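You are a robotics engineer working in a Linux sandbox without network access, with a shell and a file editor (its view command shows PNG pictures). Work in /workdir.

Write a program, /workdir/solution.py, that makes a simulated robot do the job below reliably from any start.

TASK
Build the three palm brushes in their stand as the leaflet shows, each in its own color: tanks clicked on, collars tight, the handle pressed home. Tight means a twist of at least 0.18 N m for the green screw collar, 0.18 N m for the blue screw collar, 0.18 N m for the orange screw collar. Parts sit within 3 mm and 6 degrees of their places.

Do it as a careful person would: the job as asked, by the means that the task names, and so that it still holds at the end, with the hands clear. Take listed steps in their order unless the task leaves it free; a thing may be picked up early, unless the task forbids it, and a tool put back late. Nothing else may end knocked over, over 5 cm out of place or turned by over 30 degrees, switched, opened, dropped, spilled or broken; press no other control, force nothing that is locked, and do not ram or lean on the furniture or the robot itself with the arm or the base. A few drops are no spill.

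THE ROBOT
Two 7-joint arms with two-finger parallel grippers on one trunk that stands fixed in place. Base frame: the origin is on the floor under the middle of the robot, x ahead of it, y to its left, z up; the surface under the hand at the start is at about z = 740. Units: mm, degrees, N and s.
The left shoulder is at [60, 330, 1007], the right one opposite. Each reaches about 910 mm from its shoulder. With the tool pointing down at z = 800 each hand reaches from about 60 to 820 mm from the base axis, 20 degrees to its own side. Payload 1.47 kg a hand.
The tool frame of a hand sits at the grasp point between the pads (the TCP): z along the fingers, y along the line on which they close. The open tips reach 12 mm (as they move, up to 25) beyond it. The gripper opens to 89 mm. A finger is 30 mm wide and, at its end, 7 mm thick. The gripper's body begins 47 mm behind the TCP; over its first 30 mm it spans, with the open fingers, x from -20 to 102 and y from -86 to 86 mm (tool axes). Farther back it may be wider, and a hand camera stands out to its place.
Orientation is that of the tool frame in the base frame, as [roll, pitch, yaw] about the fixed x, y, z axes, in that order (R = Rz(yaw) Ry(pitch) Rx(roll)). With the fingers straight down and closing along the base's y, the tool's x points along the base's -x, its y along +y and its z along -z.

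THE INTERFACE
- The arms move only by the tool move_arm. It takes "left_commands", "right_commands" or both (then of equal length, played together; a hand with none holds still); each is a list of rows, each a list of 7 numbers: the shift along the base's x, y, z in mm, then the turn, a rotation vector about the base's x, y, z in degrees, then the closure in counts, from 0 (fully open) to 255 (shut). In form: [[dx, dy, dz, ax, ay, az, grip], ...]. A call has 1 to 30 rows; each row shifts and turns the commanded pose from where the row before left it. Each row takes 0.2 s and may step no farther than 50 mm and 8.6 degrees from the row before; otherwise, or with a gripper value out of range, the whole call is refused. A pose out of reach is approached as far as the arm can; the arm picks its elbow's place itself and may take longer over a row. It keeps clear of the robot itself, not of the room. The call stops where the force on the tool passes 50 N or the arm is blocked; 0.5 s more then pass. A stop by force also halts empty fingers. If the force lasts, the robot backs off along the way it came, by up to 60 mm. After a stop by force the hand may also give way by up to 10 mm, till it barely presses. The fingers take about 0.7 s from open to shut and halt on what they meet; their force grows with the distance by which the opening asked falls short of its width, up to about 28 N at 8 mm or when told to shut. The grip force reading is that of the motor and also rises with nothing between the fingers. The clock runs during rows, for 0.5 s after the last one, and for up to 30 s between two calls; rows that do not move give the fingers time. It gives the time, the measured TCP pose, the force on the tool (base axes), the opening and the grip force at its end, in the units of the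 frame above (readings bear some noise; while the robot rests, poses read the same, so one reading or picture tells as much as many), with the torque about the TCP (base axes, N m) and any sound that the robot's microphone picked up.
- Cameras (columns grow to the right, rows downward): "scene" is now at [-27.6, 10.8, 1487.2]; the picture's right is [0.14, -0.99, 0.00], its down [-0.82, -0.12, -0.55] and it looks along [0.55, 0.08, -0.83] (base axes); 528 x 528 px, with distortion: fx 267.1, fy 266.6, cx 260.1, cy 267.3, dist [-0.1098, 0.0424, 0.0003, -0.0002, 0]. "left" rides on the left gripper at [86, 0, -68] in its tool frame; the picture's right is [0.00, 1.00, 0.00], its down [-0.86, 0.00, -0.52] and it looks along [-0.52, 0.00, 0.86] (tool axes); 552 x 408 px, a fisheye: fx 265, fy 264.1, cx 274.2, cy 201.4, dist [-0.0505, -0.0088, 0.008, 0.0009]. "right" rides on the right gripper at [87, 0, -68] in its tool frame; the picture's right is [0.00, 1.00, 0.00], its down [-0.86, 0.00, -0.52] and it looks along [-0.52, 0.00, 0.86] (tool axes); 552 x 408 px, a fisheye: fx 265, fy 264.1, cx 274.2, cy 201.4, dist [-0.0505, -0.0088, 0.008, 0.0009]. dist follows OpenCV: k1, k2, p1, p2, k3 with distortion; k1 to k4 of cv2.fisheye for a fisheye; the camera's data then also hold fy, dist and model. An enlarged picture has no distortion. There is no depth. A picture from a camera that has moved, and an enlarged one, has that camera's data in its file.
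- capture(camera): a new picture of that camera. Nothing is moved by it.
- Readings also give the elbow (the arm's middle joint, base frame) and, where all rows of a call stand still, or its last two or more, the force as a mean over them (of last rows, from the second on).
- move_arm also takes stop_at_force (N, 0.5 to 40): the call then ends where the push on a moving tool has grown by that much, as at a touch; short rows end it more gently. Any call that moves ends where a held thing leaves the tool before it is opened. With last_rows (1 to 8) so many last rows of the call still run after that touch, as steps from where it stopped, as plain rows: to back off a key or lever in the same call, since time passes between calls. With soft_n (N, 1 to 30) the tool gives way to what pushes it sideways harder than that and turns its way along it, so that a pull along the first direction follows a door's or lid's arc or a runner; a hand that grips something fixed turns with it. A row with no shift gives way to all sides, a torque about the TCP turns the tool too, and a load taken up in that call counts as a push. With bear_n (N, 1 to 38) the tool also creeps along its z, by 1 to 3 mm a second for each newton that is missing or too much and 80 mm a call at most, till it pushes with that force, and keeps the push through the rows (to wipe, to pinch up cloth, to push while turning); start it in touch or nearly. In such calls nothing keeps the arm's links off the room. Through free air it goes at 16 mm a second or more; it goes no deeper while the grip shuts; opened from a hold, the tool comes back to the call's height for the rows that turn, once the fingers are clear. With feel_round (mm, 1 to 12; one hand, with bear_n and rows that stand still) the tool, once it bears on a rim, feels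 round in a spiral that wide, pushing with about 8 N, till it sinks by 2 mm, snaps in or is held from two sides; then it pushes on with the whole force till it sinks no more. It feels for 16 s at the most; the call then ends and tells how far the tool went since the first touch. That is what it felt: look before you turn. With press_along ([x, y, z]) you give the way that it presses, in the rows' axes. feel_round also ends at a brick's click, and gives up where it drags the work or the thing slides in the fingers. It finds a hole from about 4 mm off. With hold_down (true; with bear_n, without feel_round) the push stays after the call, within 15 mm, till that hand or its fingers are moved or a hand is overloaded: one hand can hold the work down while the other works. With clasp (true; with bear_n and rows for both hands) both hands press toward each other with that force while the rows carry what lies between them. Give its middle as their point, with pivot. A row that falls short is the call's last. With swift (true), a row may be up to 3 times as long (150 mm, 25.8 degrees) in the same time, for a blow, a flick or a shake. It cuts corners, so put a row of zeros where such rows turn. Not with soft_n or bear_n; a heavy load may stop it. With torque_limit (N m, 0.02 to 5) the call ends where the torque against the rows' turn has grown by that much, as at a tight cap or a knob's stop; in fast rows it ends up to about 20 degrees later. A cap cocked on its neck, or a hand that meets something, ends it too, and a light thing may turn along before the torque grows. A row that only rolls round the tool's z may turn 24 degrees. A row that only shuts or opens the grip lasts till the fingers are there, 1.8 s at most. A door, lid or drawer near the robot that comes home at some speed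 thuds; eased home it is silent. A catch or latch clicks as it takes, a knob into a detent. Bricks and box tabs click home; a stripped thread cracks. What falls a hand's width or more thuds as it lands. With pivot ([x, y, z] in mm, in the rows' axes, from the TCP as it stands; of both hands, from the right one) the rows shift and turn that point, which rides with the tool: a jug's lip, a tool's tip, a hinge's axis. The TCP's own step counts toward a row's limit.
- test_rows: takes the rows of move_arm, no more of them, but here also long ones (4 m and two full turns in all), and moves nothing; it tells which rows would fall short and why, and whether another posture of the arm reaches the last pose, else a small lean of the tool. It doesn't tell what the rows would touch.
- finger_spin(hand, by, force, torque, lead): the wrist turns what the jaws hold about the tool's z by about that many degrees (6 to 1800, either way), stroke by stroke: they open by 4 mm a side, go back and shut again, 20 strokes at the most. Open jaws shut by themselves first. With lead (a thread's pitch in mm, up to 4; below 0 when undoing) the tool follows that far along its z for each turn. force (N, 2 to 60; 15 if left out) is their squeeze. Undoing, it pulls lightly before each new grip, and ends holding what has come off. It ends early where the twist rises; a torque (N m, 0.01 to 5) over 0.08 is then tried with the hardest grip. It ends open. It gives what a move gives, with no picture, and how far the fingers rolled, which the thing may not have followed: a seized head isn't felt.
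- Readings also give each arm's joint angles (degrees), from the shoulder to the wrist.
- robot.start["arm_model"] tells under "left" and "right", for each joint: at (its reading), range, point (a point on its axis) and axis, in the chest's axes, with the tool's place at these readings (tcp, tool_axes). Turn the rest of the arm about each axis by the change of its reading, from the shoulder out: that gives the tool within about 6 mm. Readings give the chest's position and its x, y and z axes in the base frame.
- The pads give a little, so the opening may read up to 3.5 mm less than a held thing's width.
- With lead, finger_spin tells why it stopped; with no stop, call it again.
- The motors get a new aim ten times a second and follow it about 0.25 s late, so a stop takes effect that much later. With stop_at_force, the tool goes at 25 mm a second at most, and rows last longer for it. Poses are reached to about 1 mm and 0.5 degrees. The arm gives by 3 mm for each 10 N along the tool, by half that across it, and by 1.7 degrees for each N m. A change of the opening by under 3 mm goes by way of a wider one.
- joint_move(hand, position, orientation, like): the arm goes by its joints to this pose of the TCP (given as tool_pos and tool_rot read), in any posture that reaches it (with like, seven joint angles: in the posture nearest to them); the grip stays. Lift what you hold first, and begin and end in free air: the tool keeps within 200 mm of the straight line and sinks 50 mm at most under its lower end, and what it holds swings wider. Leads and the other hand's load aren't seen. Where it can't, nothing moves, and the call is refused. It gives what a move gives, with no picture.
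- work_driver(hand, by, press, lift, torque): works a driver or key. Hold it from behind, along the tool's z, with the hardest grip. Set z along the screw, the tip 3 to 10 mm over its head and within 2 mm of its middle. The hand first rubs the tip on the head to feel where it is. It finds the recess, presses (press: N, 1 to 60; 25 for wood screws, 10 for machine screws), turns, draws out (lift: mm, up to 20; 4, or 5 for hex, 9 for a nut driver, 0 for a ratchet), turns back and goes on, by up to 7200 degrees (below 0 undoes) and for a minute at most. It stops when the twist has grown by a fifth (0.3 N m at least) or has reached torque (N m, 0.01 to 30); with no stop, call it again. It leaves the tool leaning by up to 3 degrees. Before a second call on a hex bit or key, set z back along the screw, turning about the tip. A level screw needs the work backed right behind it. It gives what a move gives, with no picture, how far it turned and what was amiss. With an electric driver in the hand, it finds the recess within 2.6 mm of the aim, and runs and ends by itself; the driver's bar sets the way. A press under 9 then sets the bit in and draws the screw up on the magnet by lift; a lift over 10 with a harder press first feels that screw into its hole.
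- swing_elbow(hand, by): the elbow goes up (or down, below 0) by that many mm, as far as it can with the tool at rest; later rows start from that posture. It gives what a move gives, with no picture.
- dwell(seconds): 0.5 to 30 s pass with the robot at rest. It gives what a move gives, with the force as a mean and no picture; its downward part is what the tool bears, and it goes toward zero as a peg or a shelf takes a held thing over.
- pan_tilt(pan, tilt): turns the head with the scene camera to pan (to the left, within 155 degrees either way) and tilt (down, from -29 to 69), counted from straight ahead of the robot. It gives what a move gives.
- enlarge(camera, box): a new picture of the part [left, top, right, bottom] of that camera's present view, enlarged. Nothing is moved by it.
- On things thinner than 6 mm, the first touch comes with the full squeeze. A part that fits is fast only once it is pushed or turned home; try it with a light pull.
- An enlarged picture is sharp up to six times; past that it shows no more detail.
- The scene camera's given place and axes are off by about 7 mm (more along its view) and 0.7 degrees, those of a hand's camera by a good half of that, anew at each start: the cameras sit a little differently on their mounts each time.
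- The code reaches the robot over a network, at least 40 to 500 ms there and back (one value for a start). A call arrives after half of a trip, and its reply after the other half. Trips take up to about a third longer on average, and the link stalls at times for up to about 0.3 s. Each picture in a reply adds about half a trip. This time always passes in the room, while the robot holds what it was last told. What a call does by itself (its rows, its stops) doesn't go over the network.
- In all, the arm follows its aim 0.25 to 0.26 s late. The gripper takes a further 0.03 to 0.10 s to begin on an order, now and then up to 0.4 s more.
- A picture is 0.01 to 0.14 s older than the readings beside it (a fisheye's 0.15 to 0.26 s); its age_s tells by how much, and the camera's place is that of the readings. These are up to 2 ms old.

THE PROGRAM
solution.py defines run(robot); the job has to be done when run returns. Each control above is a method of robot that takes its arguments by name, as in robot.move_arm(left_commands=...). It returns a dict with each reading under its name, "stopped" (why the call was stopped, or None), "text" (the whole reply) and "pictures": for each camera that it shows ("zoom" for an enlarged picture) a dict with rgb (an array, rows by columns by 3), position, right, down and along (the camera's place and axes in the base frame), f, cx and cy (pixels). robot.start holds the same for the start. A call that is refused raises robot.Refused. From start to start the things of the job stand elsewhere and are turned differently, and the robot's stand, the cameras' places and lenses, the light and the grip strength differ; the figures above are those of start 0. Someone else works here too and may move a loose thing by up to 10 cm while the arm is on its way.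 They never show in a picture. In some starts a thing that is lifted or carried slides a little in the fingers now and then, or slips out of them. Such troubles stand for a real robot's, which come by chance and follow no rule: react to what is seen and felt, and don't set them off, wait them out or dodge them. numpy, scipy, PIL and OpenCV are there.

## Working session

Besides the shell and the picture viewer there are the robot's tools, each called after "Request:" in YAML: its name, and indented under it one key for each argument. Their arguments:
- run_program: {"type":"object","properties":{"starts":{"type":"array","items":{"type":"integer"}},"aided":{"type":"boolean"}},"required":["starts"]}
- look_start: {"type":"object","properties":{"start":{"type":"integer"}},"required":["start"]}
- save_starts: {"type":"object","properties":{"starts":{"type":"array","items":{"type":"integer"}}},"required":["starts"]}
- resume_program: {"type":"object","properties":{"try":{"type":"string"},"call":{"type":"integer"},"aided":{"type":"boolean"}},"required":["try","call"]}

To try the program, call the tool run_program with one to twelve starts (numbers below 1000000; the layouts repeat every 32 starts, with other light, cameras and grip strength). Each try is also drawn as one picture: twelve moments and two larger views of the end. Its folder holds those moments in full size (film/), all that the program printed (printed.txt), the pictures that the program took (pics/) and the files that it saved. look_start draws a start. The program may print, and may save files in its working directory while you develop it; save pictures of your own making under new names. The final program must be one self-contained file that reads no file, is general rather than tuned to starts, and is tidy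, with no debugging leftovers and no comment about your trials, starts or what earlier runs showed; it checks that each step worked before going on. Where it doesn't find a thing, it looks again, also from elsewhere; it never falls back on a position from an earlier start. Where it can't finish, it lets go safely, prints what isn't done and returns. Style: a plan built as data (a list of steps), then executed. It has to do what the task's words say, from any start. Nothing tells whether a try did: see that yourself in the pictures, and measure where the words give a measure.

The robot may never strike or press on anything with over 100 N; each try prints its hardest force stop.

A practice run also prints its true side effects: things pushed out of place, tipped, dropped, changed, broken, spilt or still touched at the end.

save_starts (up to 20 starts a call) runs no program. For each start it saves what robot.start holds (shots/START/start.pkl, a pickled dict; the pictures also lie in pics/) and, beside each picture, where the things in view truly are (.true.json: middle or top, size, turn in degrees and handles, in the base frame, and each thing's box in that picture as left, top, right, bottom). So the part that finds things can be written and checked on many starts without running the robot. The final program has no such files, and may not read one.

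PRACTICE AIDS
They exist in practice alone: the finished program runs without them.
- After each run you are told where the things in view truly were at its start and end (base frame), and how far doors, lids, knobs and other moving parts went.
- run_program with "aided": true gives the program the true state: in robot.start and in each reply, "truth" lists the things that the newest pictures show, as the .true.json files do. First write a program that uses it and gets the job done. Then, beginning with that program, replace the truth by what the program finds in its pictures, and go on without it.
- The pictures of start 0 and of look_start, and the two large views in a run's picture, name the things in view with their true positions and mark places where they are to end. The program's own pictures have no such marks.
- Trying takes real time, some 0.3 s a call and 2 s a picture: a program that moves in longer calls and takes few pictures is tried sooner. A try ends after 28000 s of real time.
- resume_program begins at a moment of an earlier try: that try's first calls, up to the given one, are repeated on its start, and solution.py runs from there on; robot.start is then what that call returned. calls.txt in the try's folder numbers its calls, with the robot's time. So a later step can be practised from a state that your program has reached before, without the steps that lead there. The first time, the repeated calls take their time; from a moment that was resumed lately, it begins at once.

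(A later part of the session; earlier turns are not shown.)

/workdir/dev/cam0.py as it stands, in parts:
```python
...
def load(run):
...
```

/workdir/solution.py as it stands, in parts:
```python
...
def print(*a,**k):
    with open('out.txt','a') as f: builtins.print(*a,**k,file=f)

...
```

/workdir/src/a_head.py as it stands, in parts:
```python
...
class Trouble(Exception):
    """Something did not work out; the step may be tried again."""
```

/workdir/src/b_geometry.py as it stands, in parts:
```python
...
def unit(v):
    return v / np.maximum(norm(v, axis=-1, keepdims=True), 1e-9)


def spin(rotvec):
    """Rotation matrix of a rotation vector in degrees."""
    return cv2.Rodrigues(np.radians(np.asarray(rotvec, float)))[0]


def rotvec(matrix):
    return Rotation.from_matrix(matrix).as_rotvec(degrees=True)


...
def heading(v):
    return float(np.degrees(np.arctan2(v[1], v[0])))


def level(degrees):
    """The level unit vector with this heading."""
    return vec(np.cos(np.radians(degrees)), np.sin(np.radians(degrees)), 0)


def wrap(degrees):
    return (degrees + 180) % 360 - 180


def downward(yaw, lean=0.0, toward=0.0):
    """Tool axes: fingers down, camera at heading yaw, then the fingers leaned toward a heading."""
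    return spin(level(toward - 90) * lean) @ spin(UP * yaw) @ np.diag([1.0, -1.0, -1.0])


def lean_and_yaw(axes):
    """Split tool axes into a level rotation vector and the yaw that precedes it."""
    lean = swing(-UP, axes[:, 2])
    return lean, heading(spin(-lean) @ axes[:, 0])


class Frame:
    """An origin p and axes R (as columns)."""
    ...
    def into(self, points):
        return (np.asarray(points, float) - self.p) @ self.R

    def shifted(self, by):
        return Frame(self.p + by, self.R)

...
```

```bash
cd /workdir
cat > src/e_room.py <<'EOF'
# ------------------------------------------------------------------ obstacles


class Block:
    """An obstacle: a box, or a cylinder about z if only radius and half height are given."""

    def __init__(self, frame, half, owner=None):
        self.frame, self.half, self.owner = frame, vec(*half), owner
        self.bound = norm(self.half)

    def distance(self, points):
        local = self.frame.into(points)
        if len(self.half) == 2:
            local = np.stack([np.hypot(local[:, 0], local[:, 1]), local[:, 2]], axis=1)
        beyond = np.abs(local) - self.half
        return norm(np.maximum(beyond, 0), axis=1) + np.minimum(beyond.max(axis=1), 0)


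def clearance(blocks, frame, balls):
    """Least distance between the blocks and balls (x, y, z, radius) given in a frame."""
    points = frame.out(balls[:, :3])
    least = 60.0
    for block in blocks:
        near = norm(points - block.frame.p, axis=1) - balls[:, 3] < block.bound + least
        if near.any():
            least = min(least, (block.distance(points[near]) - balls[near, 3]).min())
    return least


def lattice(xs, ys, zs, radius=0.0):
    return np.array(list(itertools.product(xs, ys, zs, [radius])), float)


PAD_HALF_WIDTH = 13.5
PAD_LENGTH = 38.0
FULL_OPENING = 88.5
CAMERA_IN_TOOL = vec(86.5, 0, -68)
HAND_BODY = np.vstack([
    lattice([-13, 0, 13], np.linspace(-42, 42, 7), [-57], 12),
    lattice([-14, 14], np.linspace(-38, 38, 5), [-75, -95], 17),
    lattice([-15, 15], [-33, 0, 33], [-115, -138], 23),
    lattice([-43], [-8, 8], [-90, -106], 14),
    lattice([0], [0], [-165], 44),
    lattice([0], [-50], [-165], 20),
    lattice([0], [0], [-205, -245], 52),
    lattice([87], [0], [-80], 22),
    lattice([65], [0], [-98], 14),
    lattice([47], [0], [-112], 14),
])


def tip_reach(opening):
    """How far the finger tips stand beyond the TCP at this opening."""
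    return 25.5 - 57 + np.sqrt(57 ** 2 - (opening / 2 - 7.5) ** 2)


def finger_balls(opening):
    y, tip = opening / 2, tip_reach(opening)
    across = np.linspace(-PAD_HALF_WIDTH, PAD_HALF_WIDTH, 7)
    one = np.vstack(
        [lattice(across, [y, y + 7], tip - vec(0, 5, 12, 20, 29, PAD_LENGTH)),
         lattice([-3, 3], [y + 8], tip - vec(15, 23, 31, 39), 5.5),
         lattice([-7, 0, 7], [y + 11], tip - vec(45, 55), 7.5)]
        + [lattice([0], [y + 13 + s], [tip - 48 - s], 9) for s in (7, 14, 21, 28)])
    return np.vstack([one, one * vec(1, -1, 1, 1)])


def hand_balls(opening):
    return np.vstack([finger_balls(opening), HAND_BODY])
EOF
cat > src/f_arm.py <<'EOF'
# ------------------------------------------------------------------ arms

SHUT = 255
MAX_ROWS = 30


class Link:
    """The connection to the robot; keeps the newest readings and the sounds heard."""

    def __init__(self, robot):
        self.robot = robot
        self.readings = robot.start
        self.sounds = []

    def __call__(self, control, **arguments):
        try:
            reply = getattr(self.robot, control)(**arguments)
        except self.robot.Refused as refusal:
            raise Trouble(f"{control} was refused: {refusal}") from refusal
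        if "left_tool_pos" in reply:
            self.readings = reply
        self.sounds += [line for line in reply["text"].splitlines() if line.startswith("heard")]
        return reply

    def heard(self, *words):
        return any(word in sound for sound in self.sounds for word in words)


class Chain:
    """Kinematics of one arm."""

    def __init__(self, model, chest):
        self.zero = vec(*model["at"])
        self.low, self.high = (np.array(model["range"]) + [8, -8]).T
        self.low[3], self.high[3] = 32, 162     # neither stretched nor folded
        self.points = chest.out(model["point"])
        self.axes = unit(np.array(model["axis"]) @ chest.R.T)
        self.tool = chest @ Frame(model["tcp"], np.array(model["tool_axes"]).T)

    def forward(self, joints):
        """The tool's frame, and a point on and the axis of each joint."""
        R, p = np.eye(3), np.zeros(3)
        points, axes = [], []
        for point, axis, turn in zip(self.points, self.axes, joints - self.zero):
            points.append(p + R @ point)
            axes.append(R @ axis)
            R = R @ spin(axis * turn)
            p = points[-1] - R @ point
        return Frame(p, R) @ self.tool, np.array(points), np.array(axes)

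    def solve(self, joints, goal, rounds=8, elbow=None):
        """The nearest joint angles for a tool frame, or None. elbow fixes the third joint."""
        joints = joints.copy()
        if elbow is not None:
            joints[2] = elbow
        for _ in range(rounds):
            tool, points, axes = self.forward(joints)
            miss = np.r_[(goal.p - tool.p) / 300, cv2.Rodrigues(goal.R @ tool.R.T)[0].ravel()]
            if norm(miss) < 3e-3:
                return joints
            jacobian = np.vstack([np.cross(axes, tool.p - points).T / 300, axes.T])
            if elbow is not None:
                jacobian[:, 2] = 0
            step = jacobian.T @ np.linalg.solve(jacobian @ jacobian.T + 1e-4 * np.eye(6), miss)
            joints += np.degrees(step) * min(1, 0.4 / np.abs(step).max())
        return None

    def allowed(self, joints):
        return joints is not None and bool(np.all((joints > self.low) & (joints < self.high)))

    def follow(self, joints, path):
        """The postures along a path of tool frames, or None if the arm cannot follow it."""
        low, high = np.minimum(self.low, joints - 2), np.maximum(self.high, joints + 2)
        postures = []
        for goal in path:
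            before, joints = joints, self.solve(joints, goal)
            if joints is None or np.any((joints < low) | (joints > high)):
                return None
            if np.abs(joints - before).max() > 40:
                return None
            postures.append(joints)
        return postures

    def easy_posture(self, goal, elbow=10.0):
        """The posture with the elbow up and a little outward for a tool frame, or None."""
        bearing = heading(goal.p - 200 * goal.axis - self.points[0]) * self.axes[0][2]
        joints = vec(bearing - elbow, 20, elbow, 100, 0, 60, 0)
        tool = self.forward(joints)[0]
        twist = lean_and_yaw(goal.R)[1] - lean_and_yaw(tool.R)[1]
        joints[6] = wrap(twist * np.sign(self.forward(joints)[2][6][2]))
        joints = self.solve(joints, goal, rounds=30, elbow=elbow)
        if joints is not None:
            joints[6] = wrap(joints[6])
        return joints if self.allowed(joints) else None

    def limb_balls(self, joints):
        """Balls around the forearm and the wrist."""
        tool, points, _ = self.forward(joints)
        forearm = np.linspace(points[3], points[4], 7)
        wrist = (points[4] + tool.out([0, 0, -225])) / 2
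        return np.c_[np.vstack([forearm, wrist]), np.full(8, 58.0)]


def sweep(start, goal, step, turn, long_way=False):
    """Tool frames from start (left out) to goal, at most step mm and turn degrees apart."""
    (lean0, yaw0), (lean1, yaw1) = lean_and_yaw(start.R), lean_and_yaw(goal.R)
    twist = wrap(yaw1 - yaw0)
    if long_way:
        twist -= np.copysign(360, twist)
    total = np.hypot(twist, norm(lean1 - lean0)) + 0.3 * min(abs(twist), norm(lean1 - lean0))
    count = int(np.ceil(max(norm(goal.p - start.p) / step, total / turn, 1)))
    return [Frame(start.p + s * (goal.p - start.p),
                  spin(lean0 + s * (lean1 - lean0)) @ downward(yaw0 + s * twist))
            for s in np.linspace(0, 1, count + 1)[1:]]


Route = namedtuple("Route", "path posture")


class Arm:
    """One arm with its hand: readings, moves by rows, and routes around obstacles."""

    def __init__(self, link, side):
        self.link, self.side = link, side
        start = link.robot.start
        chest = Frame(start["chest position"], np.array(start["chest axes"]).T)
        self.chain = Chain(start["arm_model"][side], chest)
        self.shoulder = self.chain.points[0]
        outward = np.sign(self.shoulder[1])
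        self.rest = Frame([300, 520 * outward, TABLE_Z + 290], downward(10 * outward))
        self.eye = Eye(link, side, start["pictures"][side])
        self.aim = self.tool
        self.closure = 0
        self.load = None        # the part in the fingers, in the tool's frame

    def reading(self, name):
        return self.link.readings[f"{self.side}_{name}"]

    @property
    def tool(self):
        turn = Rotation.from_euler("xyz", self.reading("tool_rot"), degrees=True)
        return Frame(self.reading("tool_pos"), turn.as_matrix())

    @property
    def joints(self):
        return vec(*self.reading("joint angles"))

    @property
    def opening(self):
        return self.reading("gripper_width")

    @property
    def force(self):
        return vec(*self.reading("contact_force"))

    def bearing(self, point):
        return heading(point - self.shoulder)

    def play(self, path, still=0, **options):
        """Send the tool through these frames, one a row. Gives why it stopped, if it did."""
        path = list(path)
        path += [path[-1] if path else self.aim] * still
        for first in range(0, len(path), MAX_ROWS):
            rows = []
            for goal in path[first:first + MAX_ROWS]:
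                row = np.r_[goal.p - self.aim.p, rotvec(goal.R @ self.aim.R.T)]
                rows.append(row.round(4).tolist() + [self.closure])
                self.aim = goal
            try:
                stopped = self.link("move_arm", **{f"{self.side}_commands": rows}, **options)["stopped"]
            except Trouble:
                self.aim = self.tool
                raise
            if stopped or "bear_n" in options or norm(self.aim.p - self.tool.p) > 12:
                self.aim = self.tool
            if stopped:
                return stopped
        return None

    def move(self, goal, step=20.0, turn=8.0, **options):
        return self.play(sweep(self.aim, goal, step, turn), **options)

    def shift(self, by, **options):
        return self.move(self.aim.shifted(by), **options)

    def trim(self, goal, within=0.4, rounds=4):
        """Work off the small error that a move leaves."""
        for _ in range(rounds):
            miss = goal.p - self.tool.p
            if norm(miss[:2]) < within and abs(miss[2]) < 2 * within:
                return
            self.shift(miss * min(0.8, 3 / norm(miss)), still=1)

    def set_opening(self, opening):
        """Ask for this opening with the next rows."""
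        self.closure = int(np.clip(round(252 - 2.83 * opening), 0, SHUT))

    def open(self, opening):
        self.set_opening(opening)
        self.play([], still=1)
        self.load = None

    def shut(self):
        self.closure = SHUT
        self.play([], still=1)

    def balls(self, opening=None):
        balls = hand_balls(max(self.opening, opening or 0))
        return balls if self.load is None else np.vstack([balls, self.load.balls()])

    def route(self, goal, blocks, opening=None, then=()):
        """A clear way to goal from which the arm can also go through the frames in then."""
        start, balls = self.aim, self.balls(opening)
        ends = [clearance(blocks, end, balls) for end in (start, goal)]
        if ends[1] < 4:
            return None
        top = max(start.p[2], goal.p[2])
        for long_way in (False, True):
            for height in (None, top + 15, top + 50, top + 100, top + 160):
                corners = [start, goal]
                if height is not None:
                    corners[1:1] = [end.shifted(UP * (height - end.p[2])) for end in corners]
                legs = [(a, b, long_way and (height is None or i == 1))
                        for i, (a, b) in enumerate(zip(corners, corners[1:]))]
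                if not all(self.clear_along(leg, blocks, balls, (start, goal), ends) for leg in legs):
                    continue
                path = []
                for a, b, around in legs:
                    path += sweep(a, b, 50, 18, around) + [b]
                postures = self.chain.follow(self.joints, path + list(then))
                if postures is None:
                    break
                limbs = np.vstack([self.chain.limb_balls(q) for q in postures])
                if clearance(blocks, Frame(np.zeros(3)), limbs) > 0:
                    return Route(path[:-1], postures[len(path) - 1])
        return None

    @staticmethod
    def clear_along(leg, blocks, balls, ends, end_gaps):
        """Whether a leg keeps its distance; near the route's ends it may be as close as they are."""
        for frame in sweep(leg[0], leg[1], 20, 12, leg[2]):
            need = min([16] + [gap - 1.5 + 0.1 * norm(frame.p[:2] - end.p[:2])
                               for end, gap in zip(ends, end_gaps)])
            if clearance(blocks, frame, balls) < need:
                return False
        return True

    def travel(self, route, still=2):
        goal = route.path[-1]
        stopped = self.play(route.path, still=still, swift=True)
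        if stopped or norm(self.tool.p - goal.p) > 6:
            self.aim = self.tool
            raise Trouble(f"the {self.side} hand did not arrive: {stopped}")
EOF
cat > src/d1_camera.py <<'EOF'
# ------------------------------------------------------------------ cameras

HUES = {"red": 357.0, "orange": 22.0, "green": 100.0, "blue": 217.0}


class View:
    """An enlarged picture with the true frame of its camera."""

    def __init__(self, picture, camera, gains):
        self.camera = camera
        self.f, self.centre = picture["f"], vec(picture["cx"], picture["cy"])
        self.raw = np.asarray(picture["rgb"])
        self.gains = gains
        self.hidden = np.zeros(self.raw.shape[:2], np.uint8)

    @cached_property
    def rgb(self):
        balanced = self.raw.astype(np.float32) * (self.gains / self.gains.min()).astype(np.float32)
        return cv2.GaussianBlur(np.minimum(balanced / 255, 1), (0, 0), 0.8)

    @cached_property
    def hsv(self):
        return cv2.split(cv2.cvtColor(self.rgb, cv2.COLOR_RGB2HSV))

    def project(self, points):
        local = self.camera.into(points)
        return local[..., :2] / np.maximum(local[..., 2:], 1) * self.f + self.centre

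    def rays(self, pixels):
        flat = (np.asarray(pixels, float) - self.centre) / self.f
        return unit(np.concatenate([flat, np.ones_like(flat[..., :1])], axis=-1)) @ self.camera.R.T

    def hit(self, pixels, z):
        """Where the rays of these pixels meet the level z."""
        rays = self.rays(pixels)
        return self.camera.p + rays * (z - self.camera.p[2]) / np.minimum(rays[..., 2:], -1e-3)

    def scale(self, point):
        """Pixels per mm at a point."""
        return self.f / max(self.camera.into(point)[2], 20)

    def shows(self, pixels, border=3):
        rows, columns = self.hidden.shape
        inside = np.all((pixels >= border) & (pixels <= vec(columns, rows) - 1 - border), axis=-1)
        return inside & (sample(self.hidden, pixels) == 0)

    def hide(self, points, margin=3):
        """Leave out the part of the picture that the hull of these points covers."""
        hull = cv2.convexHull(np.clip(self.project(points), -5000, 5000).astype(np.int32))
        cv2.fillConvexPoly(self.hidden, hull, 255)
        cv2.polylines(self.hidden, [hull], True, 255, 2 * margin + 1)

    def hue_near(self, color, within):
        return np.abs(wrap(self.hsv[0] - HUES[color])) < within


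def sample(image, pixels):
    """Bilinear values of an image at pixels of any shape."""
    pixels = np.asarray(pixels, np.float32)
    if pixels.size == 0:
        return np.zeros(pixels.shape[:-1] + image.shape[2:], image.dtype)
    grid = pixels.reshape(len(pixels) if pixels.ndim > 1 else 1, -1, 2)
    values = cv2.remap(image, grid, None, cv2.INTER_LINEAR, borderMode=cv2.BORDER_REPLICATE)
    return values.reshape(pixels.shape[:-1] + image.shape[2:])


class Eye:
    """A camera, with the correction of its given place and of its color cast."""

    def __init__(self, link, name, lens):
        self.link, self.name, self.lens = link, name, lens
        self.correction = Frame(np.zeros(3))    # in the camera's axes
        self.offset = np.zeros(3)               # in the base's axes
        self.gains = np.ones(3)

    @staticmethod
    def given(picture):
        axes = np.array([picture["right"], picture["down"], picture["along"]]).T
        return Frame(picture["position"], Rotation.from_matrix(axes).as_matrix())

    def pixel(self, local):
        """Where points given in the camera's axes lie in its plain picture."""
        lens = self.lens
        flat = local[:, :2] / np.maximum(local[:, 2:], 1)
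        r = np.maximum(norm(flat, axis=1, keepdims=True), 1e-9)
        k = lens.get("dist", np.zeros(4))
        if lens.get("model") == "fisheye":
            a = np.arctan(r)
            flat = flat / r * a * (1 + k[0] * a ** 2 + k[1] * a ** 4 + k[2] * a ** 6 + k[3] * a ** 8)
        else:
            flat = flat * (1 + k[0] * r ** 2 + k[1] * r ** 4)
        return flat * vec(lens["f"], lens.get("fy", lens["f"])) + vec(lens["cx"], lens["cy"])

    def look(self, camera, point, radius):
        """An enlarged view of what lies within radius of a point, the camera being about here."""
        local = camera.into(point)
        pixels = self.pixel(local + radius * np.array([[1, 0, 0], [-1, 0, 0], [0, 1, 0], [0, -1, 0]]))
        rows, columns = np.shape(self.lens["rgb"])[:2]
        low, high = pixels.min(axis=0), pixels.max(axis=0)
        half = np.clip((high - low).max() / 2, columns / 13, min(rows, columns) / 2)
        middle = np.clip((low + high) / 2, half, vec(columns, rows) - half)
        box = np.r_[middle - half, middle + half].round().astype(int).tolist()
        picture = self.link("enlarge", camera=self.name, box=box)["pictures"]["zoom"]
        return View(picture, self.given(picture).shifted(self.offset) @ self.correction, self.gains)
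EOF
cat > src/d2_stand.py <<'EOF'
# ------------------------------------------------------------------ the stand and calibration

Dot = namedtuple("Dot", "centre area rim")


def seat_place(color, order):
    return vec(0, SEAT_PITCH * (1 - order.index(color)), PLATE_Z)


def centre_and_area(rim):
    moments = cv2.moments((rim[:, :2] - rim[0, :2]).astype(np.float32))
    area = max(moments["m00"], 1e-6)
    return rim[0] + vec(moments["m10"] / area, moments["m01"] / area, 0), area


def dots_in(view, color):
    """Round patches of a color, of the size of a seat's dot, on a pale ground."""
    _, saturation, value = view.hsv
    chroma = saturation * value
    mask = (view.hue_near(color, 25) & (saturation > 0.33)).astype(np.uint8)
    count, labels, stats, _ = cv2.connectedComponentsWithStats(mask)
    for label in range(1, count):
        x, y, w, h, size = stats[label]
        if size < 60 or not view.shows(vec([x, y], [x + w, y + h]), 5).all():
            continue
        window = np.s_[y - 4:y + h + 4, x - 4:x + w + 4]
        patch = (labels[window] == label).astype(np.uint8)
        near = cv2.dilate(patch, np.ones((7, 7), np.uint8))
        middle = (np.median(chroma[window][patch > 0]) + np.median(chroma[window][near == 0])) / 2
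        fine = cv2.resize(chroma[window] * near, None, fx=4, fy=4) > middle
        outlines = cv2.findContours(fine.astype(np.uint8), cv2.RETR_EXTERNAL, cv2.CHAIN_APPROX_NONE)[0]
        if not outlines:
            continue
        rim = (max(outlines, key=len)[:, 0] + 0.5) / 4 - 0.5 + (x - 4, y - 4)
        on_plate = view.hit(rim, PLATE_Z)
        centre, area = centre_and_area(on_plate)
        if abs(area / DOT_AREA - 1) < 0.25 and norm(on_plate - centre, axis=1).std() < 1.0:
            yield Dot(centre, area, rim)


def stand_in(view):
    """The stand's frame and the colors of its seats from left to right, or None."""
    found = [[(color, dot.centre) for dot in dots_in(view, color)] for color in COLORS]
    for triple in itertools.product(*found):
        order, (left, middle, right) = zip(*sorted(triple, key=lambda dot: -dot[1][1]))
        if abs(norm(left - right) - 2 * SEAT_PITCH) < 10 and norm((left + right) / 2 - middle) < 4:
            return Frame(middle * vec(1, 1, 0), spin(UP * (heading(left - right) - 90))), order
    return None


def grey_gains(view, board):
    """Factors for red, green and blue that make the board look grey."""
    grid = lattice(np.linspace(-140, 140, 29), np.linspace(-370, 370, 75), [BOARD_Z])[:, :3]
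    grid[:, :2] += BOARD_CENTRE
    grid = grid[np.any(np.abs(grid[:, :2] - PLATE_CENTRE) > vec(*PLATE_HALF) + 20, axis=1)]
    pixels = view.project(board.out(grid))
    colors = sample(view.raw.astype(np.float32), pixels[view.shows(pixels)]) + 1
    return np.median(colors.mean(axis=1, keepdims=True) / colors, axis=0)


def solve_camera(views, stand, order):
    """The correction of a hand camera, and the stand as it then sees it, from views of the dots."""
    seen = [(view, seat_place(color, order), view.rays(dot.rim) @ view.camera.R)
            for view in views for color in order for dot in dots_in(view, color)
            if norm(dot.centre - stand.out(seat_place(color, order))) < 45]

    def unpack(x):
        return Frame(x[:3], spin(x[3:6])), Frame(x[6:9], spin(UP * x[9]))

    def misses(x):
        correction, frame = unpack(x)
        found = []
        for view, place, rays in seen:
            camera, place = view.camera @ correction, frame.out(place)
            rays = rays @ camera.R.T
            centre, _ = centre_and_area(camera.p + rays * (place[2] + 0.2 - camera.p[2]) / rays[:, 2:])
            found.append((centre - place)[:2] / 0.12)
        return np.r_[np.ravel(found), x[:3] / 4, x[3:6] / 0.5, x[8] / 0.3]

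    if len({id(view) for view, _, _ in seen}) < 3 or len(seen) < 8:
        raise Trouble("too few of the stand's dots were seen")
    solved = least_squares(misses, np.r_[np.zeros(6), stand.p, stand.yaw], loss="soft_l1",
                           f_scale=2, diff_step=None, x_scale=1.0, jac=lambda x: slopes(misses, x))
    if np.median(np.abs(solved.fun[:-7])) > 3:
        raise Trouble("the views of the stand do not agree")
    correction, frame = unpack(solved.x)
    return correction, Frame(frame.p * vec(1, 1, 0), frame.R), solved


def slopes(function, x, step=0.02):
    here = function(x)
    return np.array([(function(x + step * axis) - here) / step for axis in np.eye(len(x))]).T


def solve_offset(tools, cameras):
    """The constant shift between the given places of a hand's camera and its tool's readings."""
    rows = [np.c_[tool.R, np.eye(3)] for tool in tools] + [np.c_[np.zeros((3, 3)), np.eye(3) * 0.3]]
    gaps = [camera.p - tool.p for tool, camera in zip(tools, cameras)] + [np.zeros(3)]
    return -np.linalg.lstsq(np.vstack(rows), np.concatenate(gaps), rcond=None)[0][3:]
EOF
cat > dev/hook.py <<'EOF'


# ---- dev hook
import pickle as _pk, time as _tm, builtins as _bi, traceback as _tb
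_T0=_tm.time(); _LINK=[]
def log(*a):
    with open('out.txt','a') as f, np.printoptions(precision=1,suppress=True,linewidth=200):
        l=_LINK[0] if _LINK else None
        _bi.print(f"#{getattr(l,'n',0)} {l.readings['clock'] if l else 0:.0f}s/{_tm.time()-_T0:.0f}",*[round(float(x),2) if isinstance(x,(float,np.floating)) else x for x in a],file=f)
_call=Link.__call__
def _logged(self,control,**k):
    if not _LINK: _LINK.append(self)
    t=_tm.time(); r=_call(self,control,**k); self.n=getattr(self,'n',0)+1
    with open('calls.pkl','ab') as f: _pk.dump(dict(n=self.n,name=control,args=k,dt=_tm.time()-t,t=t-_T0,r={a:b for a,b in r.items() if a!='pictures'}),f)
    ex=[l for l in r['text'].split('\n') if l.startswith('heard') or 'out of reach' in l]
    if r['stopped'] and 'as was asked' not in r['stopped']: ex.append(r['stopped'])
    if ex: log('   !',ex)
    return r
Link.__call__=_logged
def keep(view,tag,**extra):
    n=_LINK[0].n
    with open('views.pkl','ab') as f:
        _pk.dump(dict(n=n,tag=tag,png=cv2.imencode('.png',view.raw)[1],f=view.f,c=view.centre,p=view.camera.p,R=view.camera.R,gains=view.gains,hidden=cv2.imencode('.png',view.hidden)[1],truth=_LINK[0].readings.get('truth'),**extra),f)
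EOF
cat > dev/collect1.py <<'EOF'
CAMERA_AXES=np.array([[0,1,0],[-.856,0,-.517],[-.517,0,.856]]).T
def run(robot):
    link=Link(robot); arms={s:Arm(link,s) for s in('left','right')}
    blocks=[Block(Frame([600,0,TABLE_Z+50]),(500,900,80))]
    for a in arms.values():
        r=a.route(a.rest,blocks); log(a.side,a.joints,r and r.posture); a.travel(r,still=0); log(a.joints)
    head=Eye(link,'scene',robot.start['pictures']['scene']); cam=head.given(head.lens)
    v=head.look(cam,vec(530,25,PLATE_Z),240); keep(v,'scene0')
    stand,order=stand_in(v); log(stand.p,stand.yaw,order); head.gains=grey_gains(v,stand); log(head.gains*100)
    for y in(330,-330):
        keep(head.look(cam,stand.out([0,y,PLATE_Z]),240),'scene')
    keep(head.look(cam,stand.out([200,0,PLATE_Z]),420),'scenewide')
    blocks=[Block(Frame([600,0,TABLE_Z]),(500,900,60)),Block(stand@Frame([-38,-344,817]),(65,12,66)),Block(stand@Frame([300,0,873],spin([0,15,0])),(50,300,140))]
    def look(a,p,rad): return a.eye.look(a.tool@Frame(CAMERA_IN_TOOL,CAMERA_AXES),p,rad)
    T=robot.start['truth']
    for a in arms.values():
        S=stand.out([0,0,PLATE_Z]); tools=[];views=[]; sg=np.sign(a.shoulder[1])
        for yaw,lean,dist in((70*sg,0,250),(0,0,190),(-20*sg,35,260),(-110*sg,0,230)):
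            for extra in (0,12,24):
                R=spin(level(a.bearing(S)-90)*extra)@downward(yaw,lean,yaw)
                goal=Frame(S-R@(CAMERA_IN_TOOL+dist*vec(-.36,0,.933)),R); r=a.route(goal,blocks)
                if r: break
            else: log('no route',yaw); continue
            a.travel(r,still=3); log(a.side,extra,a.tool.p-goal.p,a.joints,r.posture-a.joints)
            tools.append(a.tool); views.append(look(a,S,115)); keep(views[-1],'cal',tool=(a.tool.p,a.tool.R),side=a.side)
        a.eye.offset=solve_offset(tools,[v.camera for v in views])
        for v in views: v.camera=v.camera.shifted(a.eye.offset)
        a.eye.gains=np.median([grey_gains(v,stand) for v in views],axis=0)
        for v in views: v.gains=a.eye.gains
        a.eye.correction,stand,s=solve_camera(views,stand,order); log('CAL',a.side,a.eye.offset,s.x,len(s.fun),np.abs(s.fun[:-7]).mean()*.12,a.eye.gains*100)
        mine=[t for t in T if (t['centre'][1]>0)==(a.side=='left')]
        mine=[t for t in mine if t['tilt']>0 or t['foot_top_z'][0]!=752 or 'tank' in t['name'] or 'plunger' in t['name']]
        while mine:
            t=min(mine,key=lambda t:norm(vec(*t['centre'])-a.tool.p)); mine.remove(t); P=vec(*t['centre']); y0=lean_and_yaw(a.aim.R)[1]
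            for extra,dy in itertools.product((0,15,30),(0,45,-45,90,-90,180)):
                R=downward(y0+dy,extra,a.bearing(P)); goal=Frame(P-R@(CAMERA_IN_TOOL+240*vec(-.36,0,.933)),R); r=a.route(goal,blocks)
                if r: break
            else: log('no route',t); continue
            a.travel(r); keep(look(a,P,70),'over',thing=t,tool=(a.tool.p,a.tool.R),side=a.side,stand=(stand.p,stand.R))
            for u in link.robot.capture(camera=a.side)['truth'] if 0 else []: pass
        a.travel(a.route(a.rest,blocks),still=0)
    log('end')
EOF
cat > tools/build.sh <<'EOF'
#!/bin/bash
cd /workdir; python3 - "$@" <<'PY'
import sys,glob
s='\n\n'.join(open(f).read() for f in sorted(glob.glob('src/*.py')))
for f in sys.argv[1:]: s+=open(f).read()
compile(s,'solution.py','exec'); open('solution.py','w').write(s)
PY
EOF
chmod +x tools/build.sh; tools/build.sh dev/hook.py dev/collect1.py
```

```text
(no output)
```

Request:
run_program:
  starts: [3,8,11]
  aided: true

```text
start 3: the program ran to its end; ended at 53 s after 44 calls; force stops 0; side effects: none; picture: runs/015_start3/film.png
truly, at the start (base frame, mm): green brush head middle [402.0, 260.0, 770.0], turned 13.0 degrees; soap valve middle [350.0, -41.0, 751.0], turned -12.0 degrees; soap plunger middle [619.0, 202.0, 772.0], turned -38.0 degrees; green push button middle [681.0, -148.0, 758.0], turned 61.0 degrees; blue brush head middle [686.0, 170.0, 767.0], turned -94.0 degrees; soap valve middle [387.0, -236.0, 763.0], turned 167.0 degrees; soap plunger middle [489.0, 137.0, 772.0], turned -81.0 degrees; blue push button middle [591.0, -400.0, 756.0], turned 180.0 degrees; orange brush head middle [608.0, 332.0, 770.0], turned -172.0 degrees; soap valve middle [695.0, -49.0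, 751.0], turned -44.0 degrees; soap plunger middle [356.0, 86.0, 760.0], turned -151.0 degrees; orange push button middle [401.0, -191.0, 761.0], turned 12.0 degrees; green soap tank middle [429.0, 469.0, 764.0], turned 158.0 degrees; green screw collar middle [577.0, -222.0, 760.0], turned -5.0 degrees; blue soap tank middle [415.0, 117.0, 776.0], turned -154.0 degrees; blue screw collar middle [474.0, -88.0, 760.0], turned -1.0 degrees
truly, at the end (base frame, mm): green brush head middle [402.0, 260.0, 770.0], turned 13.0 degrees; soap valve middle [350.0, -41.0, 751.0], turned -12.0 degrees; soap plunger middle [619.0, 202.0, 772.0], turned -38.0 degrees; green push button middle [681.0, -148.0, 758.0], turned 61.0 degrees; blue brush head middle [686.0, 170.0, 767.0], turned -94.0 degrees; soap valve middle [387.0, -236.0, 763.0], turned 167.0 degrees; soap plunger middle [489.0, 137.0, 772.0], turned -81.0 degrees; blue push button middle [591.0, -400.0, 756.0], turned 180.0 degrees; orange brush head middle [608.0, 332.0, 770.0], turned -172.0 degrees; soap valve middle [695.0, -49.0, 751.0], turned -44.0 degrees; soap plunger middle [356.0, 86.0, 760.0], turned -151.0 degrees; orange push button middle [401.0, -191.0, 761.0], turned 12.0 degrees; green soap tank middle [429.0, 469.0, 764.0], turned 158.0 degrees; green screw collar middle [577.0, -222.0, 760.0], turned -5.0 degrees; blue soap tank middle [415.0, 117.0, 776.0], turned -154.0 degrees; blue screw collar middle [474.0, -88.0, 760.0], turned -1.0 degrees

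start 8: the program ran to its end; ended at 48 s after 40 calls; force stops 0; side effects: none; picture: runs/015_start8/film.png
truly, at the start (base frame, mm): green brush head middle [541.0, 179.0, 770.0], turned 16.0 degrees; soap valve middle [640.0, 245.0, 763.0], turned -28.0 degrees; soap plunger middle [472.0, 157.0, 772.0], turned 32.0 degrees; green push button middle [683.0, -191.0, 757.0], turned -105.0 degrees; blue brush head middle [535.0, 297.0, 770.0], turned -107.0 degrees; soap valve middle [457.0, 233.0, 763.0], turned -156.0 degrees; soap plunger middle [389.0, -232.0, 772.0], turned -162.0 degrees; blue push button middle [487.0, -296.0, 761.0], turned -57.0 degrees; orange brush head middle [654.0, 346.0, 770.0], turned 79.0 degrees; soap valve middle [335.0, 227.0, 751.0], turned 1.0 degrees; soap plunger middle [795.0, -246.0, 749.0], turned 96.0 degrees; orange push button middle [659.0, -338.0, 761.0], turned -79.0 degrees; green soap tank middle [434.0, 357.0, 776.0], turned 117.0 degrees; green screw collar middle [584.0, -196.0, 760.0], turned -2.0 degrees; blue soap tank middle [387.0, 282.0, 776.0], turned 167.0 degrees; blue screw collar middle [683.0, -124.0, 757.0], turned -106.0 degrees
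truly, at the end (base frame, mm): green brush head middle [541.0, 179.0, 770.0], turned 16.0 degrees; soap valve middle [640.0, 245.0, 763.0], turned -28.0 degrees; soap plunger middle [472.0, 157.0, 772.0], turned 32.0 degrees; green push button middle [683.0, -191.0, 757.0], turned -105.0 degrees; blue brush head middle [535.0, 297.0, 770.0], turned -107.0 degrees; soap valve middle [457.0, 233.0, 763.0], turned -156.0 degrees; soap plunger middle [389.0, -232.0, 772.0], turned -162.0 degrees; blue push button middle [487.0, -296.0, 761.0], turned -57.0 degrees; orange brush head middle [654.0, 346.0, 770.0], turned 79.0 degrees; soap valve middle [335.0, 227.0, 751.0], turned 1.0 degrees; soap plunger middle [795.0, -246.0, 749.0], turned 96.0 degrees; orange push button middle [659.0, -338.0, 761.0], turned -79.0 degrees; green soap tank middle [434.0, 357.0, 776.0], turned 117.0 degrees; green screw collar middle [584.0, -196.0, 760.0], turned -2.0 degrees; blue soap tank middle [387.0, 282.0, 776.0], turned 167.0 degrees; blue screw collar middle [683.0, -124.0, 757.0], turned -106.0 degrees

start 11: the program crashed; ended at 26 s after 18 calls; force stops 0; side effects: none; picture: runs/015_start11/film.png
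truly, at the start (base frame, mm): green brush head middle [566.0, 113.0, 770.0], turned -91.0 degrees; soap valve middle [321.0, 377.0, 763.0], turned -170.0 degrees; soap plunger middle [279.0, -166.0, 772.0], turned 31.0 degrees; green push button middle [253.0, -230.0, 756.0], turned -33.0 degrees; blue brush head middle [374.0, 0.0, 770.0], turned -95.0 degrees; soap valve middle [589.0, 24.0, 747.0], turned 89.0 degrees; soap plunger middle [392.0, -246.0, 772.0], turned 59.0 degrees; blue push button middle [571.0, -331.0, 761.0], turned 15.0 degrees; orange brush head middle [279.0, 190.0, 770.0], turned 93.0 degrees; soap valve middle [283.0, -15.0, 763.0], turned -68.0 degrees; soap plunger middle [581.0, -147.0, 760.0], turned -88.0 degrees; orange push button middle [566.0, -63.0, 761.0], turned 112.0 degrees; green soap tank middle [384.0, 367.0, 776.0], turned -47.0 degrees; green screw collar middle [258.0, -114.0, 758.0], turned 92.0 degrees; blue soap tank middle [494.0, 475.0, 764.0], turned -65.0 degrees; blue screw collar middle [390.0, -188.0, 760.0], turned -75.0 degrees
truly, at the end (base frame, mm): green brush head middle [566.0, 113.0, 770.0], turned -91.0 degrees; soap valve middle [321.0, 377.0, 763.0], turned -170.0 degrees; soap plunger middle [279.0, -166.0, 772.0], turned 31.0 degrees; green push button middle [253.0, -230.0, 756.0], turned -33.0 degrees; blue brush head middle [374.0, 0.0, 770.0], turned -95.0 degrees; soap valve middle [589.0, 24.0, 747.0], turned 89.0 degrees; soap plunger middle [392.0, -246.0, 772.0], turned 59.0 degrees; blue push button middle [571.0, -331.0, 761.0], turned 15.0 degrees; orange brush head middle [279.0, 190.0, 770.0], turned 93.0 degrees; soap valve middle [283.0, -15.0, 763.0], turned -68.0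 degrees; soap plunger middle [581.0, -147.0, 760.0], turned -88.0 degrees; orange push button middle [566.0, -63.0, 761.0], turned 112.0 degrees; green soap tank middle [384.0, 367.0, 776.0], turned -47.0 degrees; green screw collar middle [258.0, -114.0, 758.0], turned 92.0 degrees; blue soap tank middle [494.0, 475.0, 764.0], turned -65.0 degrees; blue screw collar middle [390.0, -188.0, 760.0], turned -75.0 degrees
Traceback (most recent call last):
  File "solution.py", line 728, in run
    a.travel(a.route(a.rest,blocks),still=0)
    ~~~~~~~~^^^^^^^^^^^^^^^^^^^^^^^^^^^^^^^^
  File "solution.py", line 660, in travel
    goal = route.path[-1]
           ^^^^^^^^^^
AttributeError: 'NoneType' object has no attribute 'path'
```

```bash
cd /workdir; ls -d runs/* | tail -3; R=$(ls -d runs/* | tail -1); cut -c1-250 $R/out.txt; for r in $(ls -d runs/* | tail -3 | head -2); do grep -e CAL -e end -e '!' -e 'no route' $r/out.txt; done; ls -l --time-style=full-iso $(ls -d runs/* | tail -3 | sed 's/$/\/solution.py/')
```

```text
runs/015_start11
runs/015_start3
runs/015_start8
#0 0s/0 left [-47.3 -41.4  26.7 126.6  17.3  91.5 153.9] [-10.3 -37.2 -21.3 136.9 -13.   78.7 -15. ]
#1 3s/3 [-10.6 -36.8 -21.1 136.6 -12.6  78.5 -15.3]
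#1 3s/3 right [  29.4   10.1   12.4   88.7   -2.2   81.4 -138.1] [-24.2 -34.9 -10.9 137.1  -6.4  77.3 -21.8]
#2 6s/6 [-24.2 -35.5 -10.8 136.9  -6.3  78.1 -21.7]
#3 6s/7 [560.1   9.9   0. ] -0.05 ('green', 'blue', 'orange')
#3 6s/7 [105.7  98.3  96.7]
#7 11s/12 left 0 [-2.1  0.5 -1.4] [ 13.8  27.2  23.2  89.6 -11.3  65.8 109.3] [-1.8  0.5  2.4 -0.4 -1.4  0.2  0.9]
#9 13s/15 left 0 [-0.7 -0.2 -1.5] [  6.2  30.   32.8  98.  -18.9  57.4  45.7] [-1.1  0.4  1.4 -0.4 -0.7  0.6  0.4]
#11 15s/18 left 0 [-1.  -0.5  0.9] [ -1.4  -3.5  33.5 143.3 -45.    7.8  55.8] [-5.8 -0.1  5.6  0.2  0.9 -0.8 -0.9]
#13 17s/21 left 0 [ 0.3 -0.7 -0.8] [  1.5  32.4  39.3  90.3 -21.9  65.2 -64.2] [ 2.3 -1.2 -3.2  0.3  2.1 -0.5 -1.3]
#14 17s/23 CAL left [ 0.4 -0.4 -0.3] [ -1.5   3.8   0.4   0.3  -0.    0.1 558.2  -4.9   0.1   0.1] 29 0.04 [105.4  99.3  95.9]
#24 31s/37 right 0 [1.9 0.5 1.5] [  4.3  30.8  36.7  87.8 -19.2  67.8 114.2] [-2.6  0.7  3.5  0.6 -2.2  0.2  1.7]
#26 33s/40 right 0 [ 0.7 -0.   0.3] [ -5.6  36.7  49.6  96.1 -31.1  62.   53.7] [ 1.1 -0.9 -1.8  0.4  1.5 -0.8 -1. ]
#28 35s/42 right 0 [0.1 0.1 0.1] [-28.   -5.7  61.2 144.2 -35.8   5.4  49.2] [-1.4 -0.7  1.8  0.3  2.8 -0.1 -2. ]
#30 38s/45 right 0 [ 0.8 -0.6  0.4] [ -9.7  40.8  57.8  88.8 -35.8  70.6 -56.2] [ 2.  -2.1 -3.5  0.5  2.9 -1.4 -1.2]
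#31 38s/46 CAL right [-0.1  0.1  0.5] [ -4.   -1.4  -2.2  -0.2  -0.1   0.5 558.4  -5.1  -0.2  -0. ] 31 0.05 [108.8  98.5  93.9]
#40 48s/59 end
#10 14s/16 no route -20.0
#12 17s/21 CAL left [-0.3  0.7 -0. ] [ -1.9   0.9   5.7  -0.3   0.    0.2 457.9  -5.3   0.    0. ] 25 0.04 [102.5 100.1  97.8]
#14 16s/22 CAL left [-0.4  0.6 -0.5] [ -4.    0.6   2.9   0.1  -0.1   0.2 557.9  -4.8  -0.2  -0.2] 31 0.04 [ 97.1 100.1 103.1]
#35 40s/50 CAL right [0.2 0.  0.4] [ -2.    0.4   3.5   0.3  -0.1  -0.  558.   -4.7  -0.3   0.1] 31 0.07 [ 97.6  98.3 104.5]
#44 53s/64 end
-rw-r--r-- 1 agent agent 30721 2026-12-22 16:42:15.148662582 +0000 runs/015_start11/solution.py
-rw-r--r-- 1 agent agent 30721 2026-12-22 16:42:15.590969395 +0000 runs/015_start3/solution.py
-rw-r--r-- 1 agent agent 30721 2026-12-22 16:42:15.088622199 +0000 runs/015_start8/solution.py
```

```bash
cd /workdir
tail -4 runs/015_start11/out.txt; cat > dev/lib.py <<'EOF'
import glob,pickle,sys,time
for _f in sorted(glob.glob('/workdir/src/*.py')): exec(compile(open(_f).read(),_f,'exec'))
np.set_printoptions(precision=1,suppress=True,linewidth=200)
def pk(f):
    out=[]
    with open(f,'rb') as h:
        while True:
            try: out.append(pickle.load(h))
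            except EOFError: return out
def views(run,*tags):
    out=[]
    for d in pk(run+'/views.pkl'):
        if tags and not any(d['tag'].startswith(t) for t in tags): continue
        v=View(dict(f=d['f'],cx=d['c'][0],cy=d['c'][1],rgb=cv2.imdecode(d['png'],1)),Frame(d['p'],d['R']),d['gains']); v.hidden=cv2.imdecode(d['hidden'],0); v.d=d; v.run=run; out.append(v)
    return out
def bgr(v): return np.ascontiguousarray(np.clip(v.raw*(v.gains/v.gains.min()),0,255).astype(np.uint8)[...,::-1])
def label(im,s,y=12):
    cv2.putText(im,s,(3,y),0,.42,(0,0,0),3); cv2.putText(im,s,(3,y),0,.42,(0,255,255),1); return im
def sheet(ims,cols,f='/workdir/tmp/m.png'):
    ims=list(ims); ims+=[np.zeros_like(ims[0])]*(-len(ims)%cols)
    cv2.imwrite(f,np.vstack([np.hstack(ims[i:i+cols]) for i in range(0,len(ims),cols)]))
EOF
cat > dev/t.py <<'EOF'
exec(open('dev/lib.py').read())
for c in pk('runs/015_start11/calls.pkl')[-4:]: print(c['r'].get('left_tool_pos'),c['r'].get('left_joint angles'))
ims=[]
for r in sorted(glob.glob('runs/015*')):
    V=views(r,'scene'); ims+=[cv2.resize(bgr(V[i]),(400,400),interpolation=3) for i in (1,0,2,3)]
sheet(ims,4)
EOF
python3 dev/t.py
```

```text
#9 14s/15 left 0 [ 1.1  0.6 -0.3] [-90.1 -21.6 127.8 115.6  21.6  52.7  26.2] [ 0.4 -0.1 -0.3 -0.  -0.   0.1  0.3]
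#10 14s/16 no route -20.0
#11 17s/18 left 0 [ 0.2  0.2 -0.9] [-105.5  -16.1  142.6  110.6   11.5   57.   -78.1] [-1.1  0.4  1.2 -0.1 -0.5  0.1  0.4]
#12 17s/21 CAL left [-0.3  0.7 -0. ] [ -1.9   0.9   5.7  -0.3   0.    0.2 457.9  -5.3   0.    0. ] 25 0.04 [102.5 100.1  97.8]
[383.8, 366.0, 929.9] [-137.5, 36.9, 135.6, 146.9, -27.8, 64.1, -92.6]
None None
[493.4, 472.8, 918.8] [-101.9, 6.1, 85.1, 124.5, -7.4, 55.2, -122.6]
None None
```

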